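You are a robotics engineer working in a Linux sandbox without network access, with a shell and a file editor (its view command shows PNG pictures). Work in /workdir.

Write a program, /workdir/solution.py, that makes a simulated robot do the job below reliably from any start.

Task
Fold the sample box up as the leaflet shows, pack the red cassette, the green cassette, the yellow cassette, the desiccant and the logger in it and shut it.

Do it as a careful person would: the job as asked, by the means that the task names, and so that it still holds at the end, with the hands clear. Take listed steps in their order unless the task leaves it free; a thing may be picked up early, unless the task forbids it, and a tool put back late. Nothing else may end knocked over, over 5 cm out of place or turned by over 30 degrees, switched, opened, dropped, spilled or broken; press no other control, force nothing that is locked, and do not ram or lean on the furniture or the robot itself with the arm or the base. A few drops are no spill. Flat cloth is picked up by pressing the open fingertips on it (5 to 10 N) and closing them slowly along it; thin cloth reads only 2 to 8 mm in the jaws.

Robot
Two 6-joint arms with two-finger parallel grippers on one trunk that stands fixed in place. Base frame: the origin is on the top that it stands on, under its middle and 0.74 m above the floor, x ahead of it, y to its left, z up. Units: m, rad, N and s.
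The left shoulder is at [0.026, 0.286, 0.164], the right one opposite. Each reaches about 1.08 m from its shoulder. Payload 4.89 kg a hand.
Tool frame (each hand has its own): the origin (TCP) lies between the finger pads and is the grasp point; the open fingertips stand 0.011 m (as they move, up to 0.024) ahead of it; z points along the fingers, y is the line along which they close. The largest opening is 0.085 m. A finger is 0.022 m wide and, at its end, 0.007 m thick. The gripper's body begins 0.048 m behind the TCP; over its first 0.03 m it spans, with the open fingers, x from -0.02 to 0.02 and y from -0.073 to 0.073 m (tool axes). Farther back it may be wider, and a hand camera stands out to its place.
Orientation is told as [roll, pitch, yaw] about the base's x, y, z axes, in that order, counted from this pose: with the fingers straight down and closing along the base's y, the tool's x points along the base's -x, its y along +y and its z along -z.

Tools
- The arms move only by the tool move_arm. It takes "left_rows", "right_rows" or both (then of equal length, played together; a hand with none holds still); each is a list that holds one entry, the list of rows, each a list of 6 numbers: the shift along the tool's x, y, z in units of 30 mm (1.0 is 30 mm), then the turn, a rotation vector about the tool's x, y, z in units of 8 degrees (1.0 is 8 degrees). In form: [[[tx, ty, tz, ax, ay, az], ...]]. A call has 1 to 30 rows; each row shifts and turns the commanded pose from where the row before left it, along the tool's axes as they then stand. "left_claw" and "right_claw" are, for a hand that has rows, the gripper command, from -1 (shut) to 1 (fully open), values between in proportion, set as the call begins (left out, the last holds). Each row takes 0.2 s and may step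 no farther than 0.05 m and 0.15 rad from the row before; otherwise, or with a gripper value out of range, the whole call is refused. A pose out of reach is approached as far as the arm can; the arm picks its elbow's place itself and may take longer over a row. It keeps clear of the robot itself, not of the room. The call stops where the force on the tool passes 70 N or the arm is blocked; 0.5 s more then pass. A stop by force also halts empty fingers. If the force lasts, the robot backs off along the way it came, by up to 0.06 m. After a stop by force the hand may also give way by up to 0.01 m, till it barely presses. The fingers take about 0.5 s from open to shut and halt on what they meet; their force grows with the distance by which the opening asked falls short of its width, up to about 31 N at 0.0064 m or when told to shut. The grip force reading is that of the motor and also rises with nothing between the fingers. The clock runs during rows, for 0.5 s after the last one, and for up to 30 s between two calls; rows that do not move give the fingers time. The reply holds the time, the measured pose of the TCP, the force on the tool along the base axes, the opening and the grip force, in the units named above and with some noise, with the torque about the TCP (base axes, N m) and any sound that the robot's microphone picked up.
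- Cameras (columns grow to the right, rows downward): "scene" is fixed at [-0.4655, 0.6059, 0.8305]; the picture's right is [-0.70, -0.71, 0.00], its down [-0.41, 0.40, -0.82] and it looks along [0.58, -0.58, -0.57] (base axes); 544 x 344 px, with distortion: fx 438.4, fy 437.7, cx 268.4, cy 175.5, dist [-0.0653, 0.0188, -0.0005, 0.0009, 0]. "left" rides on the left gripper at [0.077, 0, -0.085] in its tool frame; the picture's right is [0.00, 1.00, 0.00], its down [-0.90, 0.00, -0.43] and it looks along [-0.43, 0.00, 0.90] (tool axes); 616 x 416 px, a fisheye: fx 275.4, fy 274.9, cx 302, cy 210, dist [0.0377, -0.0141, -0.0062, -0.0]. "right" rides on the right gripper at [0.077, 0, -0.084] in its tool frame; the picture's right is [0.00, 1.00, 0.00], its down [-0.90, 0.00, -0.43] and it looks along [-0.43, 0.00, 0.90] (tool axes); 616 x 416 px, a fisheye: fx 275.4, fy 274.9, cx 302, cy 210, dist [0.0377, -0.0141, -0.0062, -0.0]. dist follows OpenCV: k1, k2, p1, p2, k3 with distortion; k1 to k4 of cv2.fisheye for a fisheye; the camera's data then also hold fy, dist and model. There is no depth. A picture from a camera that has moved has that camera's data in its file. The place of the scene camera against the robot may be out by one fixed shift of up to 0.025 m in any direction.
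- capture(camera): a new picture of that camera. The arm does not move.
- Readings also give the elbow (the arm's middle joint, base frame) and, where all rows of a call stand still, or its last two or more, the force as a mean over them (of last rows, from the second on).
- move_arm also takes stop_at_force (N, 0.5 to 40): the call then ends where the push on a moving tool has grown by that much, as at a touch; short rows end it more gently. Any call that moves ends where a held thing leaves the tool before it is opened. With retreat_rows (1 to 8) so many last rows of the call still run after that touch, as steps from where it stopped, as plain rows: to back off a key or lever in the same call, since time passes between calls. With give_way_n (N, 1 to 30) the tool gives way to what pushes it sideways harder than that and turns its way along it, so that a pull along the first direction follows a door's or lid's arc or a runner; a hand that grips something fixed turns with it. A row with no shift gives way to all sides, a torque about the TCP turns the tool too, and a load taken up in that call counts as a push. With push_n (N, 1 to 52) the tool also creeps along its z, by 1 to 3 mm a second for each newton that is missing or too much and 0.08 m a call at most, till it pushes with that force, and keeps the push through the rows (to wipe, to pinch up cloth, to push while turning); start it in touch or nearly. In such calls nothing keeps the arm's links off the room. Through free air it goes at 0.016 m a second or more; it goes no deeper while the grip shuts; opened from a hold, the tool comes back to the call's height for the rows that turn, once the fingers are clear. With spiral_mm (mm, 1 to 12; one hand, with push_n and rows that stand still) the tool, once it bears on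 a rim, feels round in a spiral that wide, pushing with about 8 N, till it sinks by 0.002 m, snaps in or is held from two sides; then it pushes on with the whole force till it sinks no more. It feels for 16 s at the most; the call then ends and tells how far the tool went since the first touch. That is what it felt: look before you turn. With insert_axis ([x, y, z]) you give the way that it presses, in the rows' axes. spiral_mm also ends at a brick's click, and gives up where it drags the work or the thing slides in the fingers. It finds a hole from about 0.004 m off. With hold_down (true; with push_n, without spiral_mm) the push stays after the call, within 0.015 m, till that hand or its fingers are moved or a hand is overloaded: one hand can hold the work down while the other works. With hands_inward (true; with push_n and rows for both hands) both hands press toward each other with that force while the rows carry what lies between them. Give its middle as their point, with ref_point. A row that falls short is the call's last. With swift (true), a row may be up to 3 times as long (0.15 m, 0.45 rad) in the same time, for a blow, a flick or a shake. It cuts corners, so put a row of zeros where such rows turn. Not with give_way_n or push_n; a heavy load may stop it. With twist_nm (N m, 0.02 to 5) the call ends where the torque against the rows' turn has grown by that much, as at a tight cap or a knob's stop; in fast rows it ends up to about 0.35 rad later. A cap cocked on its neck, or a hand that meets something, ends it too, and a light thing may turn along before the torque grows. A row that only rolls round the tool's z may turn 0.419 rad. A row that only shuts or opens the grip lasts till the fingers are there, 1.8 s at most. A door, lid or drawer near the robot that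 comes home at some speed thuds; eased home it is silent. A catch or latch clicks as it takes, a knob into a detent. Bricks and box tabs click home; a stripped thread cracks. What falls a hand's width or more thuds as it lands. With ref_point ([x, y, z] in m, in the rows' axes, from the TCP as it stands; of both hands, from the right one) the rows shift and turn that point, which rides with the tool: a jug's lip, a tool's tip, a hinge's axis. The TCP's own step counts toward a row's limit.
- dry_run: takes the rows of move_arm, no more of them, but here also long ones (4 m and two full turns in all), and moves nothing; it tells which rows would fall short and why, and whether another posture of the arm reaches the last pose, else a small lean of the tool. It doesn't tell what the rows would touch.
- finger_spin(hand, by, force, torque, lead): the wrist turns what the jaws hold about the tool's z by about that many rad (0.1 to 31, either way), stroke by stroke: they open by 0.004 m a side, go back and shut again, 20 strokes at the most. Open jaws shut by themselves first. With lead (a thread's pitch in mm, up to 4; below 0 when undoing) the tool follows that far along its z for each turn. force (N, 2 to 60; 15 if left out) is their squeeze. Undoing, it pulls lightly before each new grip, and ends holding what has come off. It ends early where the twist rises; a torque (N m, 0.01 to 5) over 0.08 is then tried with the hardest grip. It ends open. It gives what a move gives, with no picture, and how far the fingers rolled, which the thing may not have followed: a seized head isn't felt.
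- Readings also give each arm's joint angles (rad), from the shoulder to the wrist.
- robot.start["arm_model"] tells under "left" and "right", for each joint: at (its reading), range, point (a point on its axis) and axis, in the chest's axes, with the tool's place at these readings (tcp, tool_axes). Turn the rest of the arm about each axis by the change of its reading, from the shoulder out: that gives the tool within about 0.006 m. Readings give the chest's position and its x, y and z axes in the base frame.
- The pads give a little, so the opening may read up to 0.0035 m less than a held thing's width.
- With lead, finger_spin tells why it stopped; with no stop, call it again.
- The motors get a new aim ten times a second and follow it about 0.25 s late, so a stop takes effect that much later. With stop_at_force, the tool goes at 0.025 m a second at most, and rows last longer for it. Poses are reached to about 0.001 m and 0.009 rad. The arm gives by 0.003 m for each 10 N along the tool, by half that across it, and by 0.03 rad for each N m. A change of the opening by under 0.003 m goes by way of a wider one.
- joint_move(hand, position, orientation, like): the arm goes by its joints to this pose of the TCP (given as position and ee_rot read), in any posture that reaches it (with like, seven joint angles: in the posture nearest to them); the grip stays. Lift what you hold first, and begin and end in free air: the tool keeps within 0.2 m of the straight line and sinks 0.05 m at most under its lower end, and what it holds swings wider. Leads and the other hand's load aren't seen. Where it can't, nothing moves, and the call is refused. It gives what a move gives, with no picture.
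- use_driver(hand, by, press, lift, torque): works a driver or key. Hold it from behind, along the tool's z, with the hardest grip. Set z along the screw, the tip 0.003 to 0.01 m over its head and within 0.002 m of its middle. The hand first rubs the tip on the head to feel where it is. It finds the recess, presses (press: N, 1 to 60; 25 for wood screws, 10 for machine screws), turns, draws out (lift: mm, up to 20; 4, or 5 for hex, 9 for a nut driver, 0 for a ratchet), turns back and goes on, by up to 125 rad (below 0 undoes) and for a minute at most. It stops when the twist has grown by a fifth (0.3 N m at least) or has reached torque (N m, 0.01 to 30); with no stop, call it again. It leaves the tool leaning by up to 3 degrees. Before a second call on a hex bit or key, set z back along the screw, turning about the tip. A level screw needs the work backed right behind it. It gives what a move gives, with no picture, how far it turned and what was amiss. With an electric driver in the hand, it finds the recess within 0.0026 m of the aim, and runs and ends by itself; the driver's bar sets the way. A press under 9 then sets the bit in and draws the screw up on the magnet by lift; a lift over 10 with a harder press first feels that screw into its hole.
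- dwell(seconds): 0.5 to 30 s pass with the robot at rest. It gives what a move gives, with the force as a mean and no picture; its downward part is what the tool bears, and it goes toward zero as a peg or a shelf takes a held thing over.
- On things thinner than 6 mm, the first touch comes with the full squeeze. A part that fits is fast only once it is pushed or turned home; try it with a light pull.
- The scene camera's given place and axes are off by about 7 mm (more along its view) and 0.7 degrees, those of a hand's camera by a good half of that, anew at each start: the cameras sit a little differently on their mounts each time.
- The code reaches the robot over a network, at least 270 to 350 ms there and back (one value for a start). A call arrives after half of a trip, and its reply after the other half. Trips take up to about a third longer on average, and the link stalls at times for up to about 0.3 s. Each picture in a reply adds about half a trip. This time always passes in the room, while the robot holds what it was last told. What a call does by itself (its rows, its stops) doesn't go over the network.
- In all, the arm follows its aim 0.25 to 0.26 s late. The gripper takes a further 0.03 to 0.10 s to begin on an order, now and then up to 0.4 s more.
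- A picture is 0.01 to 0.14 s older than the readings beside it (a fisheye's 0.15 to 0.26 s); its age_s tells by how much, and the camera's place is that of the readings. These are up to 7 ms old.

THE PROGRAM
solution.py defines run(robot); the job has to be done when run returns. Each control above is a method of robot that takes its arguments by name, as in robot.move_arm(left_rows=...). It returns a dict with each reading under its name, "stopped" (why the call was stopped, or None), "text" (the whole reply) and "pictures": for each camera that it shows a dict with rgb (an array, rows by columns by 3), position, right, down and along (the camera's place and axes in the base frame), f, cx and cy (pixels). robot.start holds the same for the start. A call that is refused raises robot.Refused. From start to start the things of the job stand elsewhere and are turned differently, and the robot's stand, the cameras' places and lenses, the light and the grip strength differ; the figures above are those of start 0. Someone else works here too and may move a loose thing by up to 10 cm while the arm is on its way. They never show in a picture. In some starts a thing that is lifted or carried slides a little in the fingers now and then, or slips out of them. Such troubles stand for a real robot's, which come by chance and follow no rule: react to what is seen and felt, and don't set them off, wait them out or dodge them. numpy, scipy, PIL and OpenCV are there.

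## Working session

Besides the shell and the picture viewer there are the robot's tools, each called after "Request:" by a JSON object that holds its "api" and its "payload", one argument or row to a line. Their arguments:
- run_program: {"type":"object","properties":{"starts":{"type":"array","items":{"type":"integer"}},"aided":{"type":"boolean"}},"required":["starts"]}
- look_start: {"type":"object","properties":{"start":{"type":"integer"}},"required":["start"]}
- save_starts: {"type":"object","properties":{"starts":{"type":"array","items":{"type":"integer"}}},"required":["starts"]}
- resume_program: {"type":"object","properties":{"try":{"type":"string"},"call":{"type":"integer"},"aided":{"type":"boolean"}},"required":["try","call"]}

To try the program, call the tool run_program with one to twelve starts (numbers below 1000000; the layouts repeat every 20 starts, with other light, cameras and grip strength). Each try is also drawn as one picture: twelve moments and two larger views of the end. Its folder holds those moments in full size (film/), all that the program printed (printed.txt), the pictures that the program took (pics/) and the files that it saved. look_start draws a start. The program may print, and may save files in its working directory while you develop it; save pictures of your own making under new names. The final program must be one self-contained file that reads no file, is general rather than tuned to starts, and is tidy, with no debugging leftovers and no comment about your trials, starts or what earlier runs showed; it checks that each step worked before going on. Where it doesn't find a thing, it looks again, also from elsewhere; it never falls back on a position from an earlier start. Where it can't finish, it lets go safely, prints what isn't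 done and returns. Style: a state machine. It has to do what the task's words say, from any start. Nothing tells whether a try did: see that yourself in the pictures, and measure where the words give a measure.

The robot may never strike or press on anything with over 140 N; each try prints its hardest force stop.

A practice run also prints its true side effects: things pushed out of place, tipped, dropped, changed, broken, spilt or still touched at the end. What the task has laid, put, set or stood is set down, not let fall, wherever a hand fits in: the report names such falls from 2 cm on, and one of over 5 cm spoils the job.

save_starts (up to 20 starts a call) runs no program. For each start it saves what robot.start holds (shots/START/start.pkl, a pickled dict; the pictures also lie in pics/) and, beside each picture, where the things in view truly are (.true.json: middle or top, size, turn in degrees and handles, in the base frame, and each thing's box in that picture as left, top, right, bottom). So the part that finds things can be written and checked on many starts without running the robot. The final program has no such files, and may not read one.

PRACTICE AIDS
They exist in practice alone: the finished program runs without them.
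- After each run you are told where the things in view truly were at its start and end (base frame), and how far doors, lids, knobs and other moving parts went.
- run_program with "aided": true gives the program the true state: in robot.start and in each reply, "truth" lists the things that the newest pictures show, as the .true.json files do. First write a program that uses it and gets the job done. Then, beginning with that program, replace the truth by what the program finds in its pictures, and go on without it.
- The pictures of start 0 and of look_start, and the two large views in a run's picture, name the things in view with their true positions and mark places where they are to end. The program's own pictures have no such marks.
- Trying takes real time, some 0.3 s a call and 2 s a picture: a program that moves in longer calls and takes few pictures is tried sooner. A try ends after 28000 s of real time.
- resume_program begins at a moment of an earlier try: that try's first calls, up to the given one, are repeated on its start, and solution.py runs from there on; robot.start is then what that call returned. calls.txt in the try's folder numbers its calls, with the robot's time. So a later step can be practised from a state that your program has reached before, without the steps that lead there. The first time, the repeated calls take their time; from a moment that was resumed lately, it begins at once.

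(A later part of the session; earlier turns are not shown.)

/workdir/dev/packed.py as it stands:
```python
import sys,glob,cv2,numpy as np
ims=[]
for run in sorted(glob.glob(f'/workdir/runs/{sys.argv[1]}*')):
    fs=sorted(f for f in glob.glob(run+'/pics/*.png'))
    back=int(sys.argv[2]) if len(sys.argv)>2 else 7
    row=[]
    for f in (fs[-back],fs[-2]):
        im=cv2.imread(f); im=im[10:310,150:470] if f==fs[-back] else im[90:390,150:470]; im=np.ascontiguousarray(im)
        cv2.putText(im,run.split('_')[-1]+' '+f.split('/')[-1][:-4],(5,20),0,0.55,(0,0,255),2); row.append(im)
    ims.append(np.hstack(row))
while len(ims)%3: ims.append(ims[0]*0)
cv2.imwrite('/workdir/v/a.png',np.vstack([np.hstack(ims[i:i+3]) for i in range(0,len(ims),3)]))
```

Request:
{"api": "run_program", "payload": {
  "starts": [132,133,135,139,120,121,122,123,124,125,126,127]
}}

```text
start 132: the program ran to its end; ended at 1165 s after 491 calls; force stops 0; side effects: none; picture: runs/094_start132/film.png
truly, at the start (base frame, m): sample box middle [0.093, -0.239, 0.002], turned 166.0 degrees; red cassette middle [0.38, 0.258, 0.016], turned 163.0 degrees; sample box inside top [0.093, -0.241, 0.003], turned 166.0 degrees; green cassette middle [0.509, 0.063, 0.016], turned 14.0 degrees; yellow cassette middle [0.325, -0.023, 0.016], turned -95.0 degrees; desiccant middle [0.545, -0.055, 0.015], turned -33.0 degrees; logger middle [0.345, 0.158, 0.01], turned -144.0 degrees; leaflet middle [0.382, -0.36, 0.133], turned -94.0 degrees; weighing dish middle [0.529, 0.225, 0.012], turned -95.0 degrees; salt pot middle [0.409, 0.065, 0.03], turned -79.0 degrees; spare beaker middle [0.468, -0.055, 0.048], turned -93.0 degrees; sample box left side middle [0.197, -0.264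, 0.002], turned to 0.0 degrees (shut 90.0, open 0.0); sample box left front ear middle [0.223, -0.155, 0.002], turned to -0.0 degrees (shut 90.0, open 0.0); sample box left back ear middle [0.171, -0.372, 0.002], turned to 0.0 degrees (shut 90.0, open 0.0)
truly, at the end (base frame, m): sample box middle [0.175, 0.104, 0.002], turned -180.0 degrees; sample box wall top middle [0.174, 0.188, 0.052], turned to 89.8 degrees (shut 90.0, open 0.0); sample box lid middle [0.175, 0.097, 0.051], turned to 92.6 degrees (shut 90.0, open 0.0); sample box lid flap middle [0.174, 0.18, 0.031], turned to 87.1 degrees (shut 90.0, open 0.0); sample box left lid wing middle [0.251, 0.101, 0.032], turned to 91.0 degrees (shut 90.0, open 0.0); sample box front wall middle [0.174, 0.191, 0.027], turned to 89.4 degrees (shut 90.0, open 0.0); sample box inner wall middle [0.174, 0.184, 0.027], turned to 89.4 degrees (shut 90.0, open 0.0); sample box left side middle [0.256, 0.105, 0.027], turned to 89.7 degrees (shut 90.0, open 0.0); sample box back wall middle [0.175, 0.017, 0.027], turned to 87.5 degrees (shut 90.0, open 0.0); spare beaker middle [0.468, -0.055, 0.048], turned -93.0 degrees; salt pot middle [0.409, 0.065, 0.03], turned -79.0 degrees; sample box right side middle [0.093, 0.104, 0.027], turned to 90.4 degrees (shut 90.0, open 0.0); leaflet middle [0.387, -0.36, 0.133], turned -93.0 degrees; weighing dish middle [0.529, 0.225, 0.012], turned -95.0 degrees
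truly, parts that move: sample box left side turns from 90 (shut) to 0 (open) degrees: 0 at the start, 0 to 128.5 on the way, 89.7 at the end; sample box left front ear turns from 90 (shut) to 0 (open) degrees: -0 at the start, -0 to 163.9 on the way, 89.6 at the end; sample box left back ear turns from 90 (shut) to 0 (open) degrees: 0 at the start, 0 to 161.7 on the way, 89.4 at the end; sample box wall top turns from 90 (shut) to 0 (open) degrees: -0 at the start, -0 to 97.8 on the way, 89.8 at the end; sample box inner wall turns from 90 (shut) to 0 (open) degrees: 0 at the start, 0 to 110.2 on the way, 89.4 at the end; sample box front wall turns from 90 (shut) to 0 (open) degrees: -0 at the start, -0 to 90.5 on the way, 89.4 at the end; sample box right side turns from 90 (shut) to 0 (open) degrees: 0 at the start, 0 to 128.1 on the way, 90.4 at the end; sample box right front ear turns from 90 (shut) to 0 (open) degrees: -0 at the start, -0 to 162.4 on the way, 89.6 at the end
The box is folded, packed and shut.

start 133: the program ran to its end; ended at 1167 s after 492 calls; force stops 0; side effects: none; picture: runs/094_start133/film.png
truly, at the start (base frame, m): sample box middle [0.191, -0.213, 0.002], turned 174.0 degrees; red cassette middle [0.397, 0.074, 0.016], turned 12.0 degrees; sample box inside top [0.191, -0.215, 0.003], turned 174.0 degrees; green cassette middle [0.227, 0.189, 0.016], turned 30.0 degrees; yellow cassette middle [0.384, 0.243, 0.016], turned -166.0 degrees; desiccant middle [0.606, 0.063, 0.015], turned 25.0 degrees; logger middle [0.358, 0.156, 0.01], turned -140.0 degrees; salt pot middle [0.459, 0.165, 0.03], turned -79.0 degrees; leaflet middle [0.464, -0.27, 0.133], turned -107.0 degrees; spare beaker middle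 [0.518, 0.045, 0.048], turned -93.0 degrees; weighing dish middle [0.579, 0.325, 0.012], turned -95.0 degrees; sample box left front ear middle [0.309, -0.114, 0.002], turned to -0.0 degrees (shut 90.0, open 0.0); sample box left side middle [0.297, -0.225, 0.002], turned to 0.0 degrees (shut 90.0, open 0.0); sample box left back ear middle [0.284, -0.336, 0.002], turned to 0.0 degrees (shut 90.0, open 0.0)
truly, at the end (base frame, m): sample box middle [0.175, 0.108, 0.002], turned 180.0 degrees; sample box wall top middle [0.175, 0.191, 0.052], turned to 89.7 degrees (shut 90.0, open 0.0); sample box lid middle [0.175, 0.101, 0.052], turned to 92.3 degrees (shut 90.0, open 0.0); sample box lid flap middle [0.175, 0.183, 0.031], turned to 87.3 degrees (shut 90.0, open 0.0); sample box left lid wing middle [0.251, 0.104, 0.032], turned to 93.0 degrees (shut 90.0, open 0.0); sample box front wall middle [0.175, 0.195, 0.027], turned to 89.4 degrees (shut 90.0, open 0.0); sample box inner wall middle [0.175, 0.187, 0.027], turned to 89.5 degrees (shut 90.0, open 0.0); sample box left side middle [0.257, 0.107, 0.027], turned to 89.2 degrees (shut 90.0, open 0.0); sample box back wall middle [0.175, 0.02, 0.027], turned to 87.5 degrees (shut 90.0, open 0.0); sample box right lid wing middle [0.099, 0.104, 0.032], turned to 92.9 degrees (shut 90.0, open 0.0); sample box right side middle [0.093, 0.108, 0.027], turned to 89.9 degrees (shut 90.0, open 0.0); leaflet middle [0.464, -0.27, 0.133], turned -107.0 degrees; salt pot middle [0.459, 0.165, 0.03], turned -79.0 degrees; spare beaker middle [0.518, 0.045, 0.048], turned -93.0 degrees; weighing dish middle [0.579, 0.325, 0.012], turned -95.0 degrees
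truly, parts that move: sample box left front ear turns from 90 (shut) to 0 (open) degrees: -0 at the start, -0 to 162.2 on the way, 89.6 at the end; sample box left side turns from 90 (shut) to 0 (open) degrees: 0 at the start, 0 to 129 on the way, 89.2 at the end; sample box left back ear turns from 90 (shut) to 0 (open) degrees: 0 at the start, 0 to 163.3 on the way, 89.4 at the end; sample box front wall turns from 90 (shut) to 0 (open) degrees: -0 at the start, -0.1 to 90.5 on the way, 89.4 at the end; sample box wall top turns from 90 (shut) to 0 (open) degrees: -0 at the start, -0 to 97.4 on the way, 89.7 at the end; sample box inner wall turns from 90 (shut) to 0 (open) degrees: 0 at the start, -0.7 to 109.9 on the way, 89.5 at the end; sample box right front ear turns from 90 (shut) to 0 (open) degrees: -0 at the start, -0 to 163.2 on the way, 89.6 at the end; sample box right side turns from 90 (shut) to 0 (open) degrees: 0 at the start, 0 to 127.5 on the way, 89.9 at the end
raise_front_wall: not folded far enough: front wall
The box is folded, packed and shut.

start 135: the program ran to its end; ended at 1227 s after 502 calls; force stops 0; side effects: none; picture: runs/094_start135/film.png
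truly, at the start (base frame, m): sample box middle [0.165, -0.211, 0.002], turned 145.0 degrees; red cassette middle [0.573, 0.12, 0.016], turned 3.0 degrees; sample box inside top [0.164, -0.212, 0.003], turned 145.0 degrees; green cassette middle [0.35, 0.283, 0.016], turned -133.0 degrees; yellow cassette middle [0.349, 0.184, 0.016], turned -158.0 degrees; desiccant middle [0.243, 0.109, 0.015], turned -149.0 degrees; logger middle [0.16, 0.085, 0.01], turned 161.0 degrees; spare beaker middle [0.518, -0.005, 0.048], turned -93.0 degrees; weighing dish middle [0.579, 0.275, 0.012], turned -95.0 degrees; salt pot middle [0.459, 0.115, 0.03], turned -79.0 degrees; sample box left front ear middle [0.316, -0.179, 0.002], turned to -0.0 degrees (shut 90.0, open 0.0); leaflet middle [0.508, -0.349, 0.133], turned -89.0 degrees; sample box inner wall middle [0.261, -0.073, 0.002], turned to -0.0 degrees (shut 90.0, open 0.0); sample box wall top middle [0.245, -0.096, 0.002], turned to -0.0 degrees (shut 90.0, open 0.0); sample box front wall middle [0.228, -0.119, 0.002], turned to -0.0 degrees (shut 90.0, open 0.0); sample box left side middle [0.252, -0.272, 0.002], turned to -0.0 degrees (shut 90.0, open 0.0)
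truly, at the end (base frame, m): sample box middle [0.177, 0.1, 0.002], turned -179.0 degrees; sample box wall top middle [0.175, 0.184, 0.052], turned to 86.6 degrees (shut 90.0, open 0.0); sample box lid flap middle [0.175, 0.176, 0.031], turned to 87.2 degrees (shut 90.0, open 0.0); sample box lid middle [0.177, 0.093, 0.052], turned to 92.4 degrees (shut 90.0, open 0.0); sample box left lid wing middle [0.253, 0.098, 0.032], turned to 92.0 degrees (shut 90.0, open 0.0); sample box inner wall middle [0.175, 0.18, 0.027], turned to 92.6 degrees (shut 90.0, open 0.0); sample box front wall middle [0.175, 0.187, 0.027], turned to 89.4 degrees (shut 90.0, open 0.0); sample box left side middle [0.258, 0.102, 0.027], turned to 89.3 degrees (shut 90.0, open 0.0); sample box back wall middle [0.178, 0.013, 0.027], turned to 87.5 degrees (shut 90.0, open 0.0); sample box right side middle [0.095, 0.099, 0.027], turned to 90.3 degrees (shut 90.0, open 0.0); salt pot middle [0.459, 0.115, 0.03], turned -79.0 degrees; spare beaker middle [0.518, -0.005, 0.048], turned -93.0 degrees; leaflet middle [0.508, -0.349, 0.133], turned -89.0 degrees; weighing dish middle [0.579, 0.275, 0.012], turned -95.0 degrees
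truly, parts that move: sample box left front ear turns from 90 (shut) to 0 (open) degrees: -0 at the start, -0 to 162.6 on the way, 89.6 at the end; sample box inner wall turns from 90 (shut) to 0 (open) degrees: -0 at the start, -1.3 to 108.8 on the way, 92.6 at the end; sample box wall top turns from 90 (shut) to 0 (open) degrees: -0 at the start, -1.2 to 98.8 on the way, 86.6 at the end; sample box front wall turns from 90 (shut) to 0 (open) degrees: -0 at the start, -0.2 to 95 on the way, 89.4 at the end; sample box left side turns from 90 (shut) to 0 (open) degrees: -0 at the start, -0 to 129.1 on the way, 89.3 at the end; sample box right front ear turns from 90 (shut) to 0 (open) degrees: -0 at the start, -0 to 165.2 on the way, 89.6 at the end; sample box right side turns from 90 (shut) to 0 (open) degrees: 0 at the start, 0 to 129 on the way, 90.3 at the end; sample box back wall turns from 90 (shut) to 0 (open) degrees: -0 at the start, -0.3 to 90.5 on the way, 87.5 at the end
The box is folded, packed and shut.

start 139: the program ran to its end; ended at 1320 s after 559 calls; force stops 0; side effects: none; picture: runs/094_start139/film.png
truly, at the start (base frame, m): sample box middle [0.143, -0.179, 0.002], turned 145.0 degrees; red cassette middle [0.552, 0.275, 0.016], turned 75.0 degrees; green cassette middle [0.208, 0.334, 0.016], turned -88.0 degrees; yellow cassette middle [0.267, 0.227, 0.016], turned -78.0 degrees; desiccant middle [0.404, 0.043, 0.015], turned -24.0 degrees; logger middle [0.093, 0.11, 0.01], turned 111.0 degrees; spare beaker middle [0.518, 0.095, 0.048], turned -93.0 degrees; weighing dish middle [0.579, 0.375, 0.012], turned -95.0 degrees; leaflet middle [0.443, -0.24, 0.133], turned -84.0 degrees; salt pot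 middle [0.459, 0.215, 0.03], turned -79.0 degrees; sample box left front ear middle [0.294, -0.148, 0.002], turned to -0.0 degrees (shut 90.0, open 0.0)
truly, at the end (base frame, m): sample box wall top middle [0.175, 0.188, 0.051], turned to 91.9 degrees (shut 90.0, open 0.0); sample box lid middle [0.175, 0.097, 0.051], turned to 92.9 degrees (shut 90.0, open 0.0); sample box lid flap middle [0.175, 0.18, 0.03], turned to 86.8 degrees (shut 90.0, open 0.0); sample box left lid wing middle [0.251, 0.1, 0.032], turned to 92.8 degrees (shut 90.0, open 0.0); sample box front wall middle [0.175, 0.191, 0.027], turned to 89.4 degrees (shut 90.0, open 0.0); sample box inner wall middle [0.175, 0.184, 0.027], turned to 87.3 degrees (shut 90.0, open 0.0); sample box left side middle [0.257, 0.104, 0.027], turned to 90.0 degrees (shut 90.0, open 0.0); leaflet middle [0.443, -0.24, 0.133], turned -84.0 degrees; sample box back wall middle [0.175, 0.017, 0.027], turned to 87.5 degrees (shut 90.0, open 0.0); salt pot middle [0.459, 0.215, 0.03], turned -79.0 degrees; sample box right lid wing middle [0.099, 0.101, 0.032], turned to 92.9 degrees (shut 90.0, open 0.0); sample box right side middle [0.093, 0.105, 0.027], turned to 89.5 degrees (shut 90.0, open 0.0); spare beaker middle [0.518, 0.095, 0.048], turned -93.0 degrees
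truly, parts that move: sample box left front ear turns from 90 (shut) to 0 (open) degrees: -0 at the start, -0 to 162.7 on the way, 89.6 at the end; sample box front wall turns from 90 (shut) to 0 (open) degrees: -0 at the start, -0 to 90.5 on the way, 89.4 at the end; sample box wall top turns from 90 (shut) to 0 (open) degrees: -0 at the start, -0.7 to 97.7 on the way, 91.9 at the end; sample box inner wall turns from 90 (shut) to 0 (open) degrees: -0 at the start, -0.8 to 108.6 on the way, 87.3 at the end; sample box left side turns from 90 (shut) to 0 (open) degrees: -0 at the start, -0 to 128.4 on the way, 90 at the end; sample box right front ear turns from 90 (shut) to 0 (open) degrees: -0 at the start, -0 to 162.5 on the way, 89.6 at the end; sample box right side turns from 90 (shut) to 0 (open) degrees: 0 at the start, 0 to 127.9 on the way, 89.5 at the end; sample box back wall turns from 90 (shut) to 0 (open) degrees: -0 at the start, -0.4 to 90.5 on the way, 87.5 at the end
The box is folded, packed and shut.

start 120: the program ran to its end; ended at 1275 s after 547 calls; force stops 0; side effects: none; picture: runs/094_start120/film.png
truly, at the start (base frame, m): sample box middle [0.178, -0.197, 0.002], turned 173.0 degrees; red cassette middle [0.149, 0.048, 0.016], turned -90.0 degrees; sample box inside top [0.178, -0.199, 0.003], turned 173.0 degrees; green cassette middle [0.262, 0.117, 0.016], turned -131.0 degrees; yellow cassette middle [0.533, 0.096, 0.016], turned 31.0 degrees; desiccant middle [0.209, 0.038, 0.015], turned 30.0 degrees; logger middle [0.324, 0.231, 0.01], turned -144.0 degrees; leaflet middle [0.459, -0.342, 0.133], turned -88.0 degrees; salt pot middle [0.409, 0.115, 0.03], turned -79.0 degrees; spare beaker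 middle [0.468, -0.005, 0.048], turned -93.0 degrees; weighing dish middle [0.529, 0.275, 0.012], turned -95.0 degrees; sample box left side middle [0.284, -0.209, 0.002], turned to 0.0 degrees (shut 90.0, open 0.0); sample box left front ear middle [0.297, -0.098, 0.002], turned to -0.0 degrees (shut 90.0, open 0.0); sample box left back ear middle [0.271, -0.32, 0.002], turned to 0.0 degrees (shut 90.0, open 0.0)
truly, at the end (base frame, m): sample box middle [0.176, 0.106, 0.002], turned -179.0 degrees; sample box wall top middle [0.175, 0.19, 0.052], turned to 89.1 degrees (shut 90.0, open 0.0); sample box lid flap middle [0.175, 0.182, 0.032], turned to 87.5 degrees (shut 90.0, open 0.0); sample box lid middle [0.176, 0.099, 0.052], turned to 92.1 degrees (shut 90.0, open 0.0); sample box left lid wing middle [0.253, 0.103, 0.033], turned to 91.7 degrees (shut 90.0, open 0.0); sample box front wall middle [0.175, 0.193, 0.027], turned to 89.4 degrees (shut 90.0, open 0.0); sample box inner wall middle [0.175, 0.186, 0.027], turned to 90.0 degrees (shut 90.0, open 0.0); sample box left side middle [0.258, 0.107, 0.027], turned to 89.2 degrees (shut 90.0, open 0.0); sample box back wall middle [0.177, 0.019, 0.027], turned to 87.4 degrees (shut 90.0, open 0.0); salt pot middle [0.409, 0.115, 0.03], turned -79.0 degrees; sample box right lid wing middle [0.1, 0.102, 0.033], turned to 91.8 degrees (shut 90.0, open 0.0); spare beaker middle [0.468, -0.005, 0.048], turned -93.0 degrees; sample box right side middle [0.094, 0.106, 0.027], turned to 89.3 degrees (shut 90.0, open 0.0); leaflet middle [0.459, -0.342, 0.133], turned -88.0 degrees; weighing dish middle [0.529, 0.275, 0.012], turned -95.0 degrees
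truly, parts that move: sample box left side turns from 90 (shut) to 0 (open) degrees: 0 at the start, 0 to 130.2 on the way, 89.2 at the end; sample box left front ear turns from 90 (shut) to 0 (open) degrees: -0 at the start, -0 to 160.7 on the way, 89.6 at the end; sample box left back ear turns from 90 (shut) to 0 (open) degrees: 0 at the start, 0 to 162.2 on the way, 89.4 at the end; sample box front wall turns from 90 (shut) to 0 (open) degrees: -0 at the start, -0 to 97.4 on the way, 89.4 at the end; sample box wall top turns from 90 (shut) to 0 (open) degrees: -0 at the start, -0.9 to 98 on the way, 89.1 at the end; sample box inner wall turns from 90 (shut) to 0 (open) degrees: 0 at the start, -0.6 to 108.6 on the way, 90 at the end; sample box right front ear turns from 90 (shut) to 0 (open) degrees: -0 at the start, -0 to 165.5 on the way, 89.6 at the end; sample box right side turns from 90 (shut) to 0 (open) degrees: 0 at the start, 0 to 127 on the way, 89.3 at the end
The box is folded, packed and shut.

start 121: the program ran to its end; ended at 1105 s after 459 calls; force stops 0; side effects: none; picture: runs/094_start121/film.png
truly, at the start (base frame, m): sample box middle [0.104, -0.228, 0.002], turned -178.0 degrees; red cassette middle [0.287, 0.042, 0.016], turned 123.0 degrees; green cassette middle [0.532, 0.114, 0.016], turned -6.0 degrees; yellow cassette middle [0.54, 0.029, 0.016], turned 153.0 degrees; desiccant middle [0.445, 0.213, 0.015], turned -14.0 degrees; logger middle [0.331, 0.227, 0.01], turned -66.0 degrees; spare beaker middle [0.468, -0.055, 0.048], turned -93.0 degrees; weighing dish middle [0.529, 0.225, 0.012], turned -95.0 degrees; salt pot middle [0.409, 0.065, 0.03], turned -79.0 degrees; leaflet middle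 [0.391, -0.446, 0.133], turned -92.0 degrees; sample box left side middle [0.211, -0.224, 0.002], turned to 0.0 degrees (shut 90.0, open 0.0); sample box left front ear middle [0.206, -0.112, 0.002], turned to -0.0 degrees (shut 90.0, open 0.0); sample box left back ear middle [0.215, -0.335, 0.002], turned to 0.0 degrees (shut 90.0, open 0.0)
truly, at the end (base frame, m): sample box wall top middle [0.175, 0.19, 0.051], turned to 92.2 degrees (shut 90.0, open 0.0); sample box lid middle [0.175, 0.099, 0.051], turned to 92.7 degrees (shut 90.0, open 0.0); sample box lid flap middle [0.175, 0.181, 0.03], turned to 86.9 degrees (shut 90.0, open 0.0); sample box left lid wing middle [0.252, 0.103, 0.032], turned to 91.2 degrees (shut 90.0, open 0.0); sample box front wall middle [0.175, 0.193, 0.027], turned to 89.4 degrees (shut 90.0, open 0.0); sample box inner wall middle [0.175, 0.186, 0.027], turned to 87.0 degrees (shut 90.0, open 0.0); sample box left side middle [0.257, 0.107, 0.027], turned to 89.5 degrees (shut 90.0, open 0.0); sample box back wall middle [0.176, 0.018, 0.027], turned to 87.5 degrees (shut 90.0, open 0.0); spare beaker middle [0.468, -0.055, 0.048], turned -93.0 degrees; salt pot middle [0.409, 0.065, 0.03], turned -79.0 degrees; sample box right side middle [0.094, 0.106, 0.027], turned to 90.5 degrees (shut 90.0, open 0.0); weighing dish middle [0.529, 0.225, 0.012], turned -95.0 degrees; leaflet middle [0.391, -0.446, 0.133], turned -92.0 degrees
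truly, parts that move: sample box left side turns from 90 (shut) to 0 (open) degrees: 0 at the start, 0 to 128.7 on the way, 89.5 at the end; sample box left front ear turns from 90 (shut) to 0 (open) degrees: -0 at the start, -0 to 161.7 on the way, 89.6 at the end; sample box left back ear turns from 90 (shut) to 0 (open) degrees: 0 at the start, 0 to 163.2 on the way, 89.4 at the end; sample box front wall turns from 90 (shut) to 0 (open) degrees: -0 at the start, -0 to 90.5 on the way, 89.4 at the end; sample box wall top turns from 90 (shut) to 0 (open) degrees: -0 at the start, -0 to 98.9 on the way, 92.2 at the end; sample box inner wall turns from 90 (shut) to 0 (open) degrees: 0 at the start, 0 to 109.6 on the way, 87 at the end; sample box right side turns from 90 (shut) to 0 (open) degrees: 0 at the start, 0 to 129.6 on the way, 90.5 at the end; sample box back wall turns from 90 (shut) to 0 (open) degrees: -0 at the start, -0.3 to 90.5 on the way, 87.5 at the end
The box is folded, packed and shut.

start 122: the program ran to its end; ended at 1324 s after 560 calls; force stops 0; side effects: none; picture: runs/094_start122/film.png
truly, at the start (base frame, m): sample box middle [0.162, -0.084, 0.002], turned -180.0 degrees; red cassette middle [0.579, 0.252, 0.016], turned 159.0 degrees; sample box inside top [0.162, -0.086, 0.003], turned -180.0 degrees; green cassette middle [0.603, 0.17, 0.016], turned -23.0 degrees; yellow cassette middle [0.258, 0.168, 0.016], turned -113.0 degrees; desiccant middle [0.336, -0.142, 0.015], turned -75.0 degrees; logger middle [0.449, 0.303, 0.01], turned 104.0 degrees; weighing dish middle [0.579, 0.375, 0.012], turned -95.0 degrees; leaflet middle [0.513, -0.254, 0.133], turned -88.0 degrees; salt pot middle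 [0.459, 0.215, 0.03], turned -79.0 degrees; spare beaker middle [0.518, 0.095, 0.048], turned -93.0 degrees; sample box left side middle [0.269, -0.083, 0.002], turned to 0.0 degrees (shut 90.0, open 0.0); sample box left back ear middle [0.27, -0.195, 0.002], turned to 0.0 degrees (shut 90.0, open 0.0); sample box left front ear middle [0.268, 0.029, 0.002], turned to -0.0 degrees (shut 90.0, open 0.0)
truly, at the end (base frame, m): sample box middle [0.175, 0.101, 0.002], turned -179.0 degrees; sample box wall top middle [0.174, 0.184, 0.052], turned to 89.0 degrees (shut 90.0, open 0.0); sample box lid middle [0.175, 0.093, 0.052], turned to 92.4 degrees (shut 90.0, open 0.0); sample box lid flap middle [0.174, 0.176, 0.031], turned to 87.2 degrees (shut 90.0, open 0.0); sample box left lid wing middle [0.252, 0.098, 0.032], turned to 91.6 degrees (shut 90.0, open 0.0); sample box front wall middle [0.174, 0.187, 0.027], turned to 89.4 degrees (shut 90.0, open 0.0); sample box left side middle [0.257, 0.102, 0.027], turned to 89.7 degrees (shut 90.0, open 0.0); sample box inner wall middle [0.174, 0.18, 0.027], turned to 90.2 degrees (shut 90.0, open 0.0); sample box back wall middle [0.177, 0.013, 0.027], turned to 87.5 degrees (shut 90.0, open 0.0); salt pot middle [0.459, 0.215, 0.03], turned -79.0 degrees; sample box right lid wing middle [0.099, 0.096, 0.032], turned to 92.7 degrees (shut 90.0, open 0.0); sample box right side middle [0.093, 0.099, 0.027], turned to 89.2 degrees (shut 90.0, open 0.0); leaflet middle [0.513, -0.254, 0.133], turned -88.0 degrees; spare beaker middle [0.518, 0.095, 0.048], turned -93.0 degrees
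truly, parts that move: sample box left side turns from 90 (shut) to 0 (open) degrees: 0 at the start, 0 to 130.3 on the way, 89.7 at the end; sample box left back ear turns from 90 (shut) to 0 (open) degrees: 0 at the start, 0 to 163.2 on the way, 89.4 at the end; sample box left front ear turns from 90 (shut) to 0 (open) degrees: -0 at the start, -0 to 163.7 on the way, 89.6 at the end; sample box back wall turns from 90 (shut) to 0 (open) degrees: -0 at the start, -0.5 to 90.5 on the way, 87.5 at the end; sample box inner wall turns from 90 (shut) to 0 (open) degrees: 0 at the start, -1.1 to 110.1 on the way, 90.2 at the end; sample box wall top turns from 90 (shut) to 0 (open) degrees: -0 at the start, -0.9 to 98.3 on the way, 89 at the end; sample box right side turns from 90 (shut) to 0 (open) degrees: 0 at the start, 0 to 128 on the way, 89.2 at the end; sample box right back ear turns from 90 (shut) to 0 (open) degrees: 0 at the start, 0 to 162.3 on the way, 89.5 at the end
raise_front_wall: not folded far enough: front wall
The box is folded, packed and shut.

start 123: the program ran to its end; ended at 1143 s after 479 calls; force stops 0; side effects: none; picture: runs/094_start123/film.png
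truly, at the start (base frame, m): sample box middle [0.064, -0.205, 0.002], turned -155.0 degrees; red cassette middle [0.364, 0.279, 0.016], turned 63.0 degrees; sample box inside top [0.065, -0.206, 0.003], turned -155.0 degrees; green cassette middle [0.541, 0.096, 0.016], turned 143.0 degrees; yellow cassette middle [0.27, -0.067, 0.016], turned -111.0 degrees; desiccant middle [0.362, 0.21, 0.015], turned -169.0 degrees; logger middle [0.095, 0.057, 0.01], turned -163.0 degrees; spare beaker middle [0.468, -0.055, 0.048], turned -93.0 degrees; leaflet middle [0.449, -0.354, 0.133], turned -98.0 degrees; weighing dish middle [0.529, 0.225, 0.012], turned -95.0 degrees; salt pot middle [0.409, 0.065, 0.03], turned -79.0 degrees; sample box left back ear middle [0.208, -0.261, 0.002], turned to 0.0 degrees (shut 90.0, open 0.0); sample box left side middle [0.161, -0.16, 0.002], turned to -0.0 degrees (shut 90.0, open 0.0); sample box left lid wing middle [0.245, -0.365, 0.002], turned to 0.0 degrees (shut 90.0, open 0.0); sample box left front ear middle [0.114, -0.058, 0.002], turned to -0.0 degrees (shut 90.0, open 0.0); sample box back wall middle [0.111, -0.306, 0.002], turned to -0.0 degrees (shut 90.0, open 0.0)
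truly, at the end (base frame, m): sample box middle [0.175, 0.103, 0.002], turned -180.0 degrees; sample box wall top middle [0.175, 0.186, 0.051], turned to 91.5 degrees (shut 90.0, open 0.0); sample box lid middle [0.175, 0.096, 0.051], turned to 92.9 degrees (shut 90.0, open 0.0); sample box lid flap middle [0.175, 0.178, 0.03], turned to 86.8 degrees (shut 90.0, open 0.0); sample box left lid wing middle [0.251, 0.099, 0.032], turned to 91.6 degrees (shut 90.0, open 0.0); sample box front wall middle [0.175, 0.19, 0.027], turned to 89.4 degrees (shut 90.0, open 0.0); sample box inner wall middle [0.175, 0.183, 0.027], turned to 87.7 degrees (shut 90.0, open 0.0); sample box left side middle [0.257, 0.103, 0.027], turned to 89.5 degrees (shut 90.0, open 0.0); sample box back wall middle [0.175, 0.015, 0.027], turned to 87.5 degrees (shut 90.0, open 0.0); spare beaker middle [0.468, -0.055, 0.048], turned -93.0 degrees; salt pot middle [0.409, 0.065, 0.03], turned -79.0 degrees; sample box right side middle [0.094, 0.103, 0.027], turned to 90.3 degrees (shut 90.0, open 0.0); leaflet middle [0.449, -0.354, 0.133], turned -98.0 degrees; weighing dish middle [0.529, 0.225, 0.012], turned -95.0 degrees
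truly, parts that move: sample box left back ear turns from 90 (shut) to 0 (open) degrees: 0 at the start, 0 to 162.3 on the way, 89.4 at the end; sample box left side turns from 90 (shut) to 0 (open) degrees: -0 at the start, -0 to 130.5 on the way, 89.5 at the end; sample box left lid wing turns from 90 (shut) to 0 (open) degrees: 0 at the start, 0 to 156.9 on the way, 91.6 at the end; sample box left front ear turns from 90 (shut) to 0 (open) degrees: -0 at the start, -0 to 162.1 on the way, 89.6 at the end; sample box back wall turns from 90 (shut) to 0 (open) degrees: -0 at the start, -0.3 to 90.5 on the way, 87.5 at the end; sample box front wall turns from 90 (shut) to 0 (open) degrees: -0 at the start, -0 to 90.5 on the way, 89.4 at the end; sample box right side turns from 90 (shut) to 0 (open) degrees: -0 at the start, -0 to 130.2 on the way, 90.3 at the end; sample box wall top turns from 90 (shut) to 0 (open) degrees: -0 at the start, -0 to 98.5 on the way, 91.5 at the end
The box is folded, packed and shut.

start 124: the simulator could not run this start; take another

start 125: the program ran to its end; ended at 1258 s after 534 calls; force stops 0; side effects: none; picture: runs/094_start125/film.png
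truly, at the start (base frame, m): sample box middle [0.081, -0.169, 0.002], turned -168.0 degrees; red cassette middle [0.284, -0.01, 0.016], turned -62.0 degrees; sample box inside top [0.081, -0.17, 0.003], turned -168.0 degrees; green cassette middle [0.214, 0.284, 0.016], turned 166.0 degrees; yellow cassette middle [0.249, 0.138, 0.016], turned 109.0 degrees; desiccant middle [0.325, 0.304, 0.015], turned 77.0 degrees; logger middle [0.456, 0.255, 0.01], turned 86.0 degrees; spare beaker middle [0.468, 0.045, 0.048], turned -93.0 degrees; weighing dish middle [0.529, 0.325, 0.012], turned -95.0 degrees; salt pot middle [0.409, 0.165, 0.03], turned -79.0 degrees; leaflet middle [0.404, -0.357, 0.133], turned -96.0 degrees; sample box left front ear middle [0.162, -0.037, 0.002], turned to -0.0 degrees (shut 90.0, open 0.0); sample box left side middle [0.186, -0.147, 0.002], turned to 0.0 degrees (shut 90.0, open 0.0)
truly, at the end (base frame, m): sample box middle [0.175, 0.102, 0.002], turned -179.0 degrees; sample box wall top middle [0.174, 0.186, 0.052], turned to 90.4 degrees (shut 90.0, open 0.0); sample box lid middle [0.175, 0.095, 0.052], turned to 92.4 degrees (shut 90.0, open 0.0); sample box lid flap middle [0.174, 0.178, 0.031], turned to 87.2 degrees (shut 90.0, open 0.0); sample box left lid wing middle [0.251, 0.099, 0.032], turned to 91.5 degrees (shut 90.0, open 0.0); sample box front wall middle [0.174, 0.189, 0.027], turned to 89.4 degrees (shut 90.0, open 0.0); sample box inner wall middle [0.174, 0.182, 0.027], turned to 88.7 degrees (shut 90.0, open 0.0); sample box left side middle [0.256, 0.103, 0.027], turned to 89.3 degrees (shut 90.0, open 0.0); sample box back wall middle [0.176, 0.015, 0.027], turned to 87.5 degrees (shut 90.0,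 open 0.0); salt pot middle [0.409, 0.165, 0.03], turned -79.0 degrees; sample box right lid wing middle [0.098, 0.098, 0.032], turned to 90.3 degrees (shut 90.0, open 0.0); sample box right side middle [0.093, 0.101, 0.027], turned to 89.3 degrees (shut 90.0, open 0.0); spare beaker middle [0.468, 0.045, 0.048], turned -93.0 degrees; leaflet middle [0.404, -0.357, 0.133], turned -96.0 degrees; weighing dish middle [0.529, 0.325, 0.012], turned -95.0 degrees
truly, parts that move: sample box left front ear turns from 90 (shut) to 0 (open) degrees: -0 at the start, -0 to 163 on the way, 89.6 at the end; sample box left side turns from 90 (shut) to 0 (open) degrees: 0 at the start, 0 to 128.3 on the way, 89.3 at the end; sample box left back ear turns from 90 (shut) to 0 (open) degrees: 0 at the start, 0 to 160.1 on the way, 89.4 at the end; sample box back wall turns from 90 (shut) to 0 (open) degrees: -0 at the start, -0.3 to 90.5 on the way, 87.5 at the end; sample box front wall turns from 90 (shut) to 0 (open) degrees: -0 at the start, -0 to 90.5 on the way, 89.4 at the end; sample box left lid wing turns from 90 (shut) to 0 (open) degrees: 0 at the start, 0 to 157.4 on the way, 91.5 at the end; sample box wall top turns from 90 (shut) to 0 (open) degrees: -0 at the start, -0 to 98.7 on the way, 90.4 at the end; sample box inner wall turns from 90 (shut) to 0 (open) degrees: 0 at the start, 0 to 109.2 on the way, 88.7 at the end
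pack: stopped in row 1 (left hand): the held thing left the tool; the commanded pose is now the measured one
The box is folded, packed and shut.

start 126: the program ran to its end; ended at 1229 s after 523 calls; force stops 0; side effects: none; picture: runs/094_start126/film.png
truly, at the start (base frame, m): sample box middle [0.204, -0.178, 0.002], turned 179.0 degrees; red cassette middle [0.38, -0.075, 0.016], turned 38.0 degrees; sample box inside top [0.204, -0.18, 0.003], turned 179.0 degrees; green cassette middle [0.573, 0.102, 0.016], turned 92.0 degrees; yellow cassette middle [0.341, 0.034, 0.016], turned 37.0 degrees; desiccant middle [0.226, 0.145, 0.015], turned -10.0 degrees; logger middle [0.345, 0.146, 0.01], turned 6.0 degrees; leaflet middle [0.511, -0.349, 0.133], turned -84.0 degrees; spare beaker middle [0.518, -0.005, 0.048], turned -93.0 degrees; sample box left side middle [0.311, -0.181, 0.002], turned to 0.0 degrees (shut 90.0, open 0.0); sample box left front ear middle [0.313, -0.068, 0.002], turned to -0.0 degrees (shut 90.0, open 0.0); sample box left back ear middle [0.308, -0.292, 0.002], turned to 0.0 degrees (shut 90.0, open 0.0); salt pot middle [0.459, 0.115, 0.03], turned -79.0 degrees; weighing dish middle [0.579, 0.275, 0.012], turned -95.0 degrees; sample box front wall middle [0.206, -0.067, 0.002], turned to -0.0 degrees (shut 90.0, open 0.0); sample box wall top middle [0.207, -0.038, 0.002], turned to -0.0 degrees (shut 90.0, open 0.0)
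truly, at the end (base frame, m): sample box middle [0.176, 0.103, 0.002], turned -180.0 degrees; sample box wall top middle [0.175, 0.187, 0.052], turned to 89.4 degrees (shut 90.0, open 0.0); sample box lid middle [0.176, 0.096, 0.051], turned to 92.8 degrees (shut 90.0, open 0.0); sample box lid flap middle [0.175, 0.178, 0.03], turned to 86.9 degrees (shut 90.0, open 0.0); sample box left lid wing middle [0.252, 0.099, 0.032], turned to 92.0 degrees (shut 90.0, open 0.0); sample box front wall middle [0.175, 0.19, 0.027], turned to 89.4 degrees (shut 90.0, open 0.0); sample box inner wall middle [0.175, 0.183, 0.027], turned to 89.8 degrees (shut 90.0, open 0.0); sample box left side middle [0.257, 0.103, 0.027], turned to 89.3 degrees (shut 90.0, open 0.0); sample box back wall middle [0.176, 0.016, 0.027], turned to 87.5 degrees (shut 90.0, open 0.0); sample box right lid wing middle [0.099, 0.099, 0.032], turned to 91.0 degrees (shut 90.0, open 0.0); sample box right side middle [0.094, 0.103, 0.027], turned to 89.4 degrees (shut 90.0, open 0.0); salt pot middle [0.459, 0.115, 0.03], turned -79.0 degrees; spare beaker middle [0.518, -0.005, 0.048], turned -93.0 degrees; leaflet middle [0.511, -0.349, 0.133], turned -84.0 degrees; weighing dish middle [0.579, 0.275, 0.012], turned -95.0 degrees
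truly, parts that move: sample box left side turns from 90 (shut) to 0 (open) degrees: 0 at the start, 0 to 131.2 on the way, 89.3 at the end; sample box left front ear turns from 90 (shut) to 0 (open) degrees: -0 at the start, -0 to 163.4 on the way, 89.6 at the end; sample box left back ear turns from 90 (shut) to 0 (open) degrees: 0 at the start, 0 to 163.7 on the way, 89.4 at the end; sample box front wall turns from 90 (shut) to 0 (open) degrees: -0 at the start, -0 to 90.5 on the way, 89.4 at the end; sample box wall top turns from 90 (shut) to 0 (open) degrees: -0 at the start, -0 to 98.3 on the way, 89.4 at the end; sample box inner wall turns from 90 (shut) to 0 (open) degrees: 0 at the start, 0 to 109.6 on the way, 89.8 at the end; sample box back wall turns from 90 (shut) to 0 (open) degrees: -0 at the start, -0.2 to 90.5 on the way, 87.5 at the end; sample box right side turns from 90 (shut) to 0 (open) degrees: 0 at the start, 0 to 127.1 on the way, 89.4 at the end
The box is folded, packed and shut.

start 127: the program ran to its end; ended at 1453 s after 614 calls; force stops 0; side effects: none; picture: runs/094_start127/film.png
truly, at the start (base frame, m): sample box middle [0.178, -0.228, 0.002], turned 173.0 degrees; red cassette middle [0.364, 0.276, 0.016], turned -160.0 degrees; green cassette middle [0.198, 0.09, 0.016], turned -166.0 degrees; yellow cassette middle [0.156, 0.221, 0.016], turned -150.0 degrees; desiccant middle [0.427, -0.124, 0.015], turned -119.0 degrees; logger middle [0.539, 0.094, 0.01], turned -51.0 degrees; weighing dish middle [0.579, 0.275, 0.012], turned -95.0 degrees; salt pot middle [0.459, 0.115, 0.03], turned -79.0 degrees; leaflet middle [0.458, -0.387, 0.133], turned -99.0 degrees; spare beaker middle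 [0.518, -0.005, 0.048], turned -93.0 degrees; sample box left front ear middle [0.296, -0.129, 0.002], turned to -0.0 degrees (shut 90.0, open 0.0); sample box left side middle [0.284, -0.241, 0.002], turned to 0.0 degrees (shut 90.0, open 0.0)
truly, at the end (base frame, m): sample box middle [0.177, 0.112, 0.002], turned 179.0 degrees; sample box wall top middle [0.178, 0.195, 0.052], turned to 88.7 degrees (shut 90.0, open 0.0); sample box lid middle [0.177, 0.104, 0.051], turned to 92.9 degrees (shut 90.0, open 0.0); sample box lid flap middle [0.178, 0.187, 0.03], turned to 86.8 degrees (shut 90.0, open 0.0); sample box front wall middle [0.178, 0.198, 0.027], turned to 89.4 degrees (shut 90.0, open 0.0); sample box left lid wing middle [0.254, 0.107, 0.031], turned to 92.3 degrees (shut 90.0, open 0.0); sample box inner wall middle [0.178, 0.191, 0.027], turned to 90.5 degrees (shut 90.0, open 0.0); sample box left side middle [0.259, 0.111, 0.027], turned to 89.3 degrees (shut 90.0, open 0.0); sample box back wall middle [0.177, 0.024, 0.027], turned to 87.5 degrees (shut 90.0, open 0.0); sample box right lid wing middle [0.101, 0.108, 0.031], turned to 91.4 degrees (shut 90.0, open 0.0); sample box right side middle [0.096, 0.112, 0.027], turned to 89.3 degrees (shut 90.0, open 0.0); salt pot middle [0.459, 0.115, 0.03], turned -79.0 degrees; spare beaker middle [0.518, -0.005, 0.048], turned -93.0 degrees; leaflet middle [0.458, -0.387, 0.133], turned -99.0 degrees; weighing dish middle [0.579, 0.275, 0.012], turned -95.0 degrees
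truly, parts that move: sample box left front ear turns from 90 (shut) to 0 (open) degrees: -0 at the start, -0 to 163.4 on the way, 89.6 at the end; sample box left side turns from 90 (shut) to 0 (open) degrees: 0 at the start, 0 to 129.2 on the way, 89.3 at the end; sample box front wall turns from 90 (shut) to 0 (open) degrees: -0 at the start, -0.1 to 91 on the way, 89.4 at the end; sample box wall top turns from 90 (shut) to 0 (open) degrees: -0 at the start, -0 to 97.9 on the way, 88.7 at the end; sample box inner wall turns from 90 (shut) to 0 (open) degrees: 0 at the start, 0 to 110.5 on the way, 90.5 at the end; sample box right front ear turns from 90 (shut) to 0 (open) degrees: -0 at the start, -0 to 165.1 on the way, 89.6 at the end; sample box left back ear turns from 90 (shut) to 0 (open) degrees: 0 at the start, 0 to 161.4 on the way, 89.4 at the end; sample box right side turns from 90 (shut) to 0 (open) degrees: 0 at the start, 0 to 128.7 on the way, 89.3 at the end
pack: stopped in row 12 (left hand): the held thing left the tool; the commanded pose is now the measured one
pack: stopped in row 2 (left hand): the held thing left the tool; the commanded pose is now the measured one
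pack: stopped in row 13 (left hand): the held thing left the tool; the commanded pose is now the measured one
The box is folded, packed and shut.
```

```bash
cd /workdir; ls -d runs/094*; [ -d runs/094_start124 ] && ls runs/094_start124; sed -i "s/    fs=sorted(f for f in glob.glob(run+'\/pics\/\*.png'))/&\n    if len(fs)<20: continue/" dev/packed.py; python dev/packed.py 094
```

```text
runs/094_start120
runs/094_start121
runs/094_start122
runs/094_start123
runs/094_start125
runs/094_start126
runs/094_start127
runs/094_start132
runs/094_start133
runs/094_start135
runs/094_start139
```

View /workdir/v/a.png

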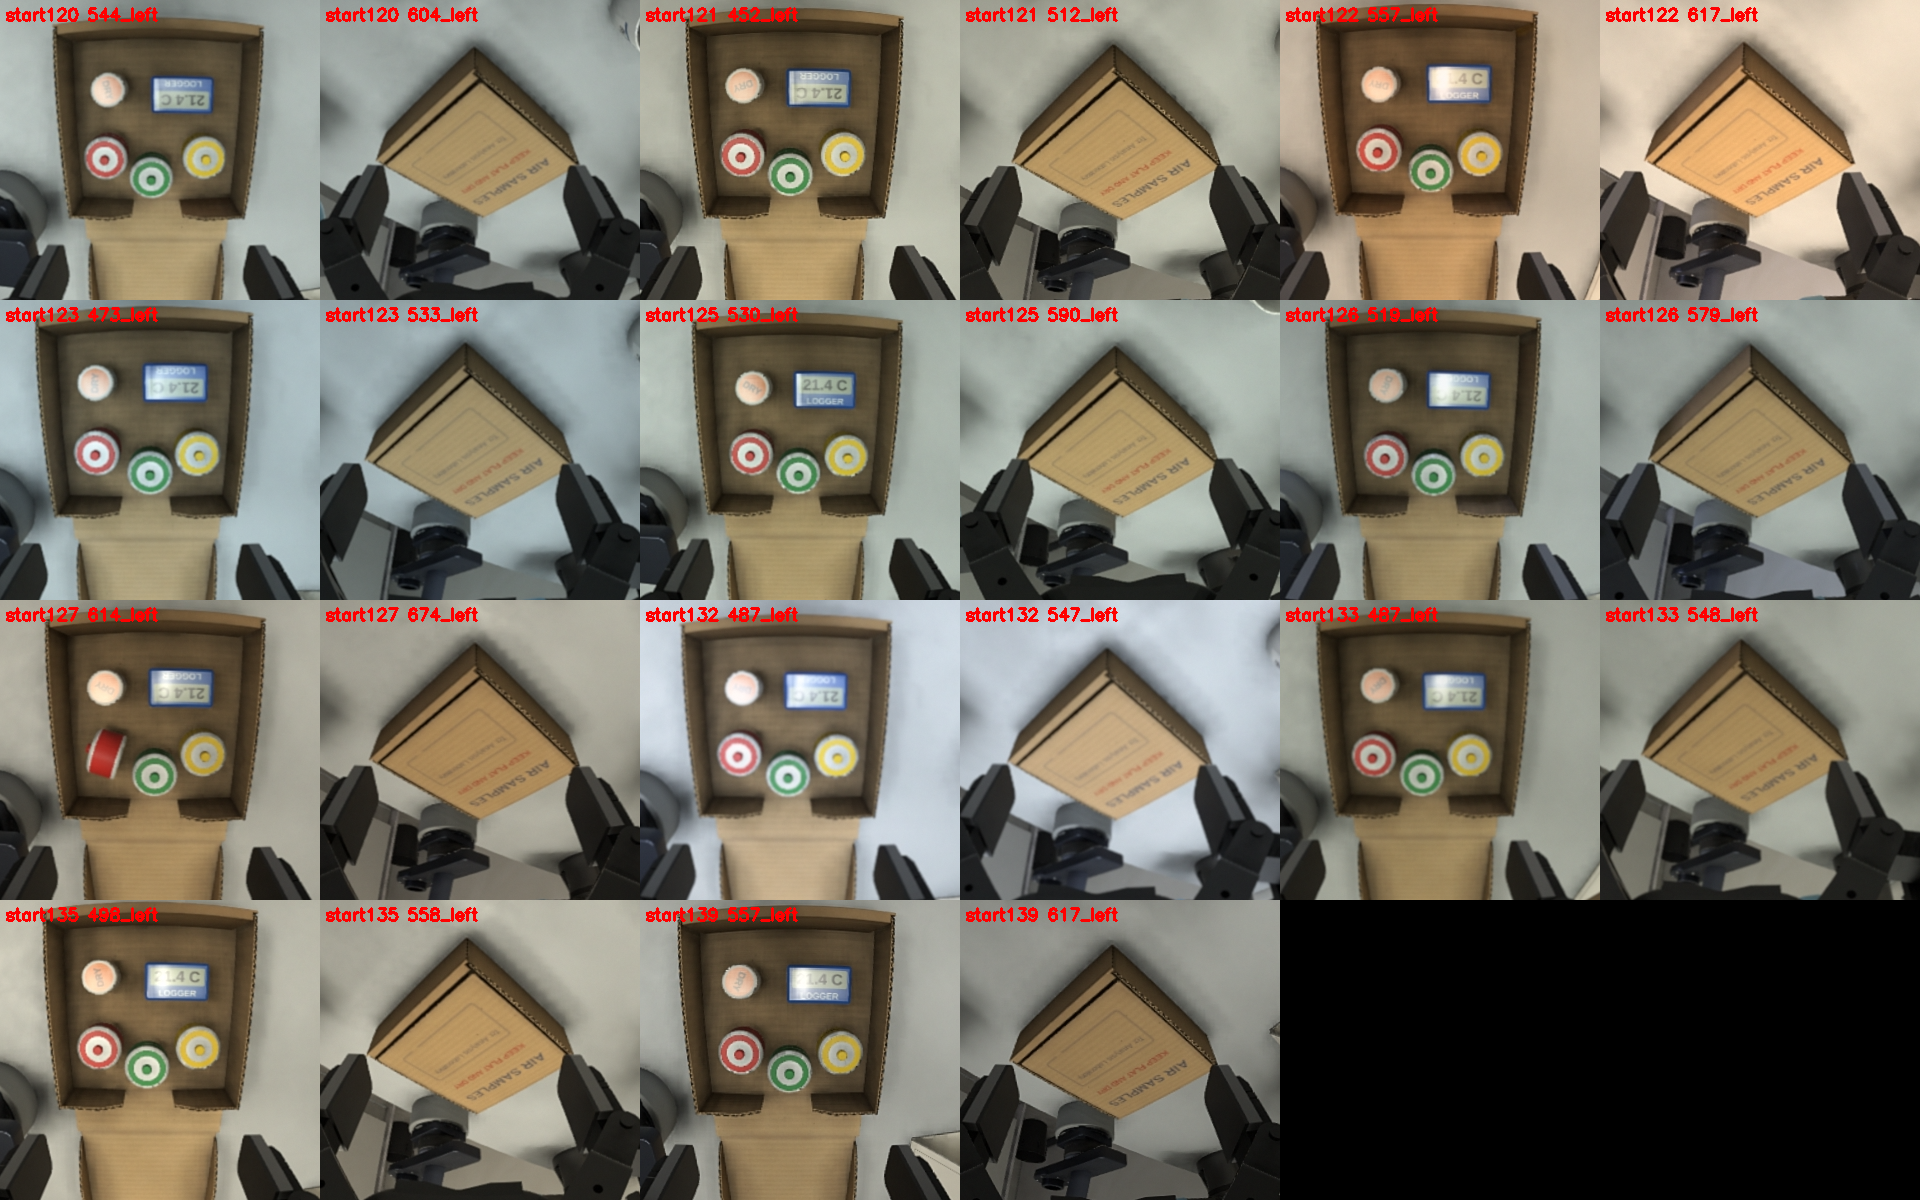

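```bash
cd /workdir; ls runs/094_start127/pics | grep png | tail -42 | tr '\n' ' '; python - <<'E'
import cv2,glob,numpy as np
fs=[f for f in sorted(glob.glob('/workdir/runs/094_start127/pics/*_left.png'))][-33:-5]
ims=[]
for f in fs:
    im=cv2.resize(cv2.imread(f)[:,60:556],(272,228)); cv2.putText(im,f.split('/')[-1][:3],(5,20),0,0.7,(0,0,255),2); ims.append(im)
while len(ims)%7: ims.append(ims[0]*0)
cv2.imwrite('/workdir/v/b.png',np.vstack([np.hstack(ims[i:i+7]) for i in range(0,len(ims),7)]))
E
```

```text
438_left.png 439_right.png 444_left.png 455_left.png 456_right.png 462_left.png 466_left.png 468_left.png 470_left.png 472_left.png 474_left.png 476_left.png 480_left.png 487_left.png 495_left.png 496_right.png 501_left.png 507_left.png 514_left.png 520_left.png 528_left.png 534_left.png 543_left.png 554_left.png 555_right.png 560_left.png 564_left.png 566_left.png 570_left.png 577_left.png 585_left.png 591_left.png 599_left.png 606_left.png 612_left.png 614_left.png 618_left.png 619_right.png 623_right.png 648_left.png 674_left.png 675_right.png 
```

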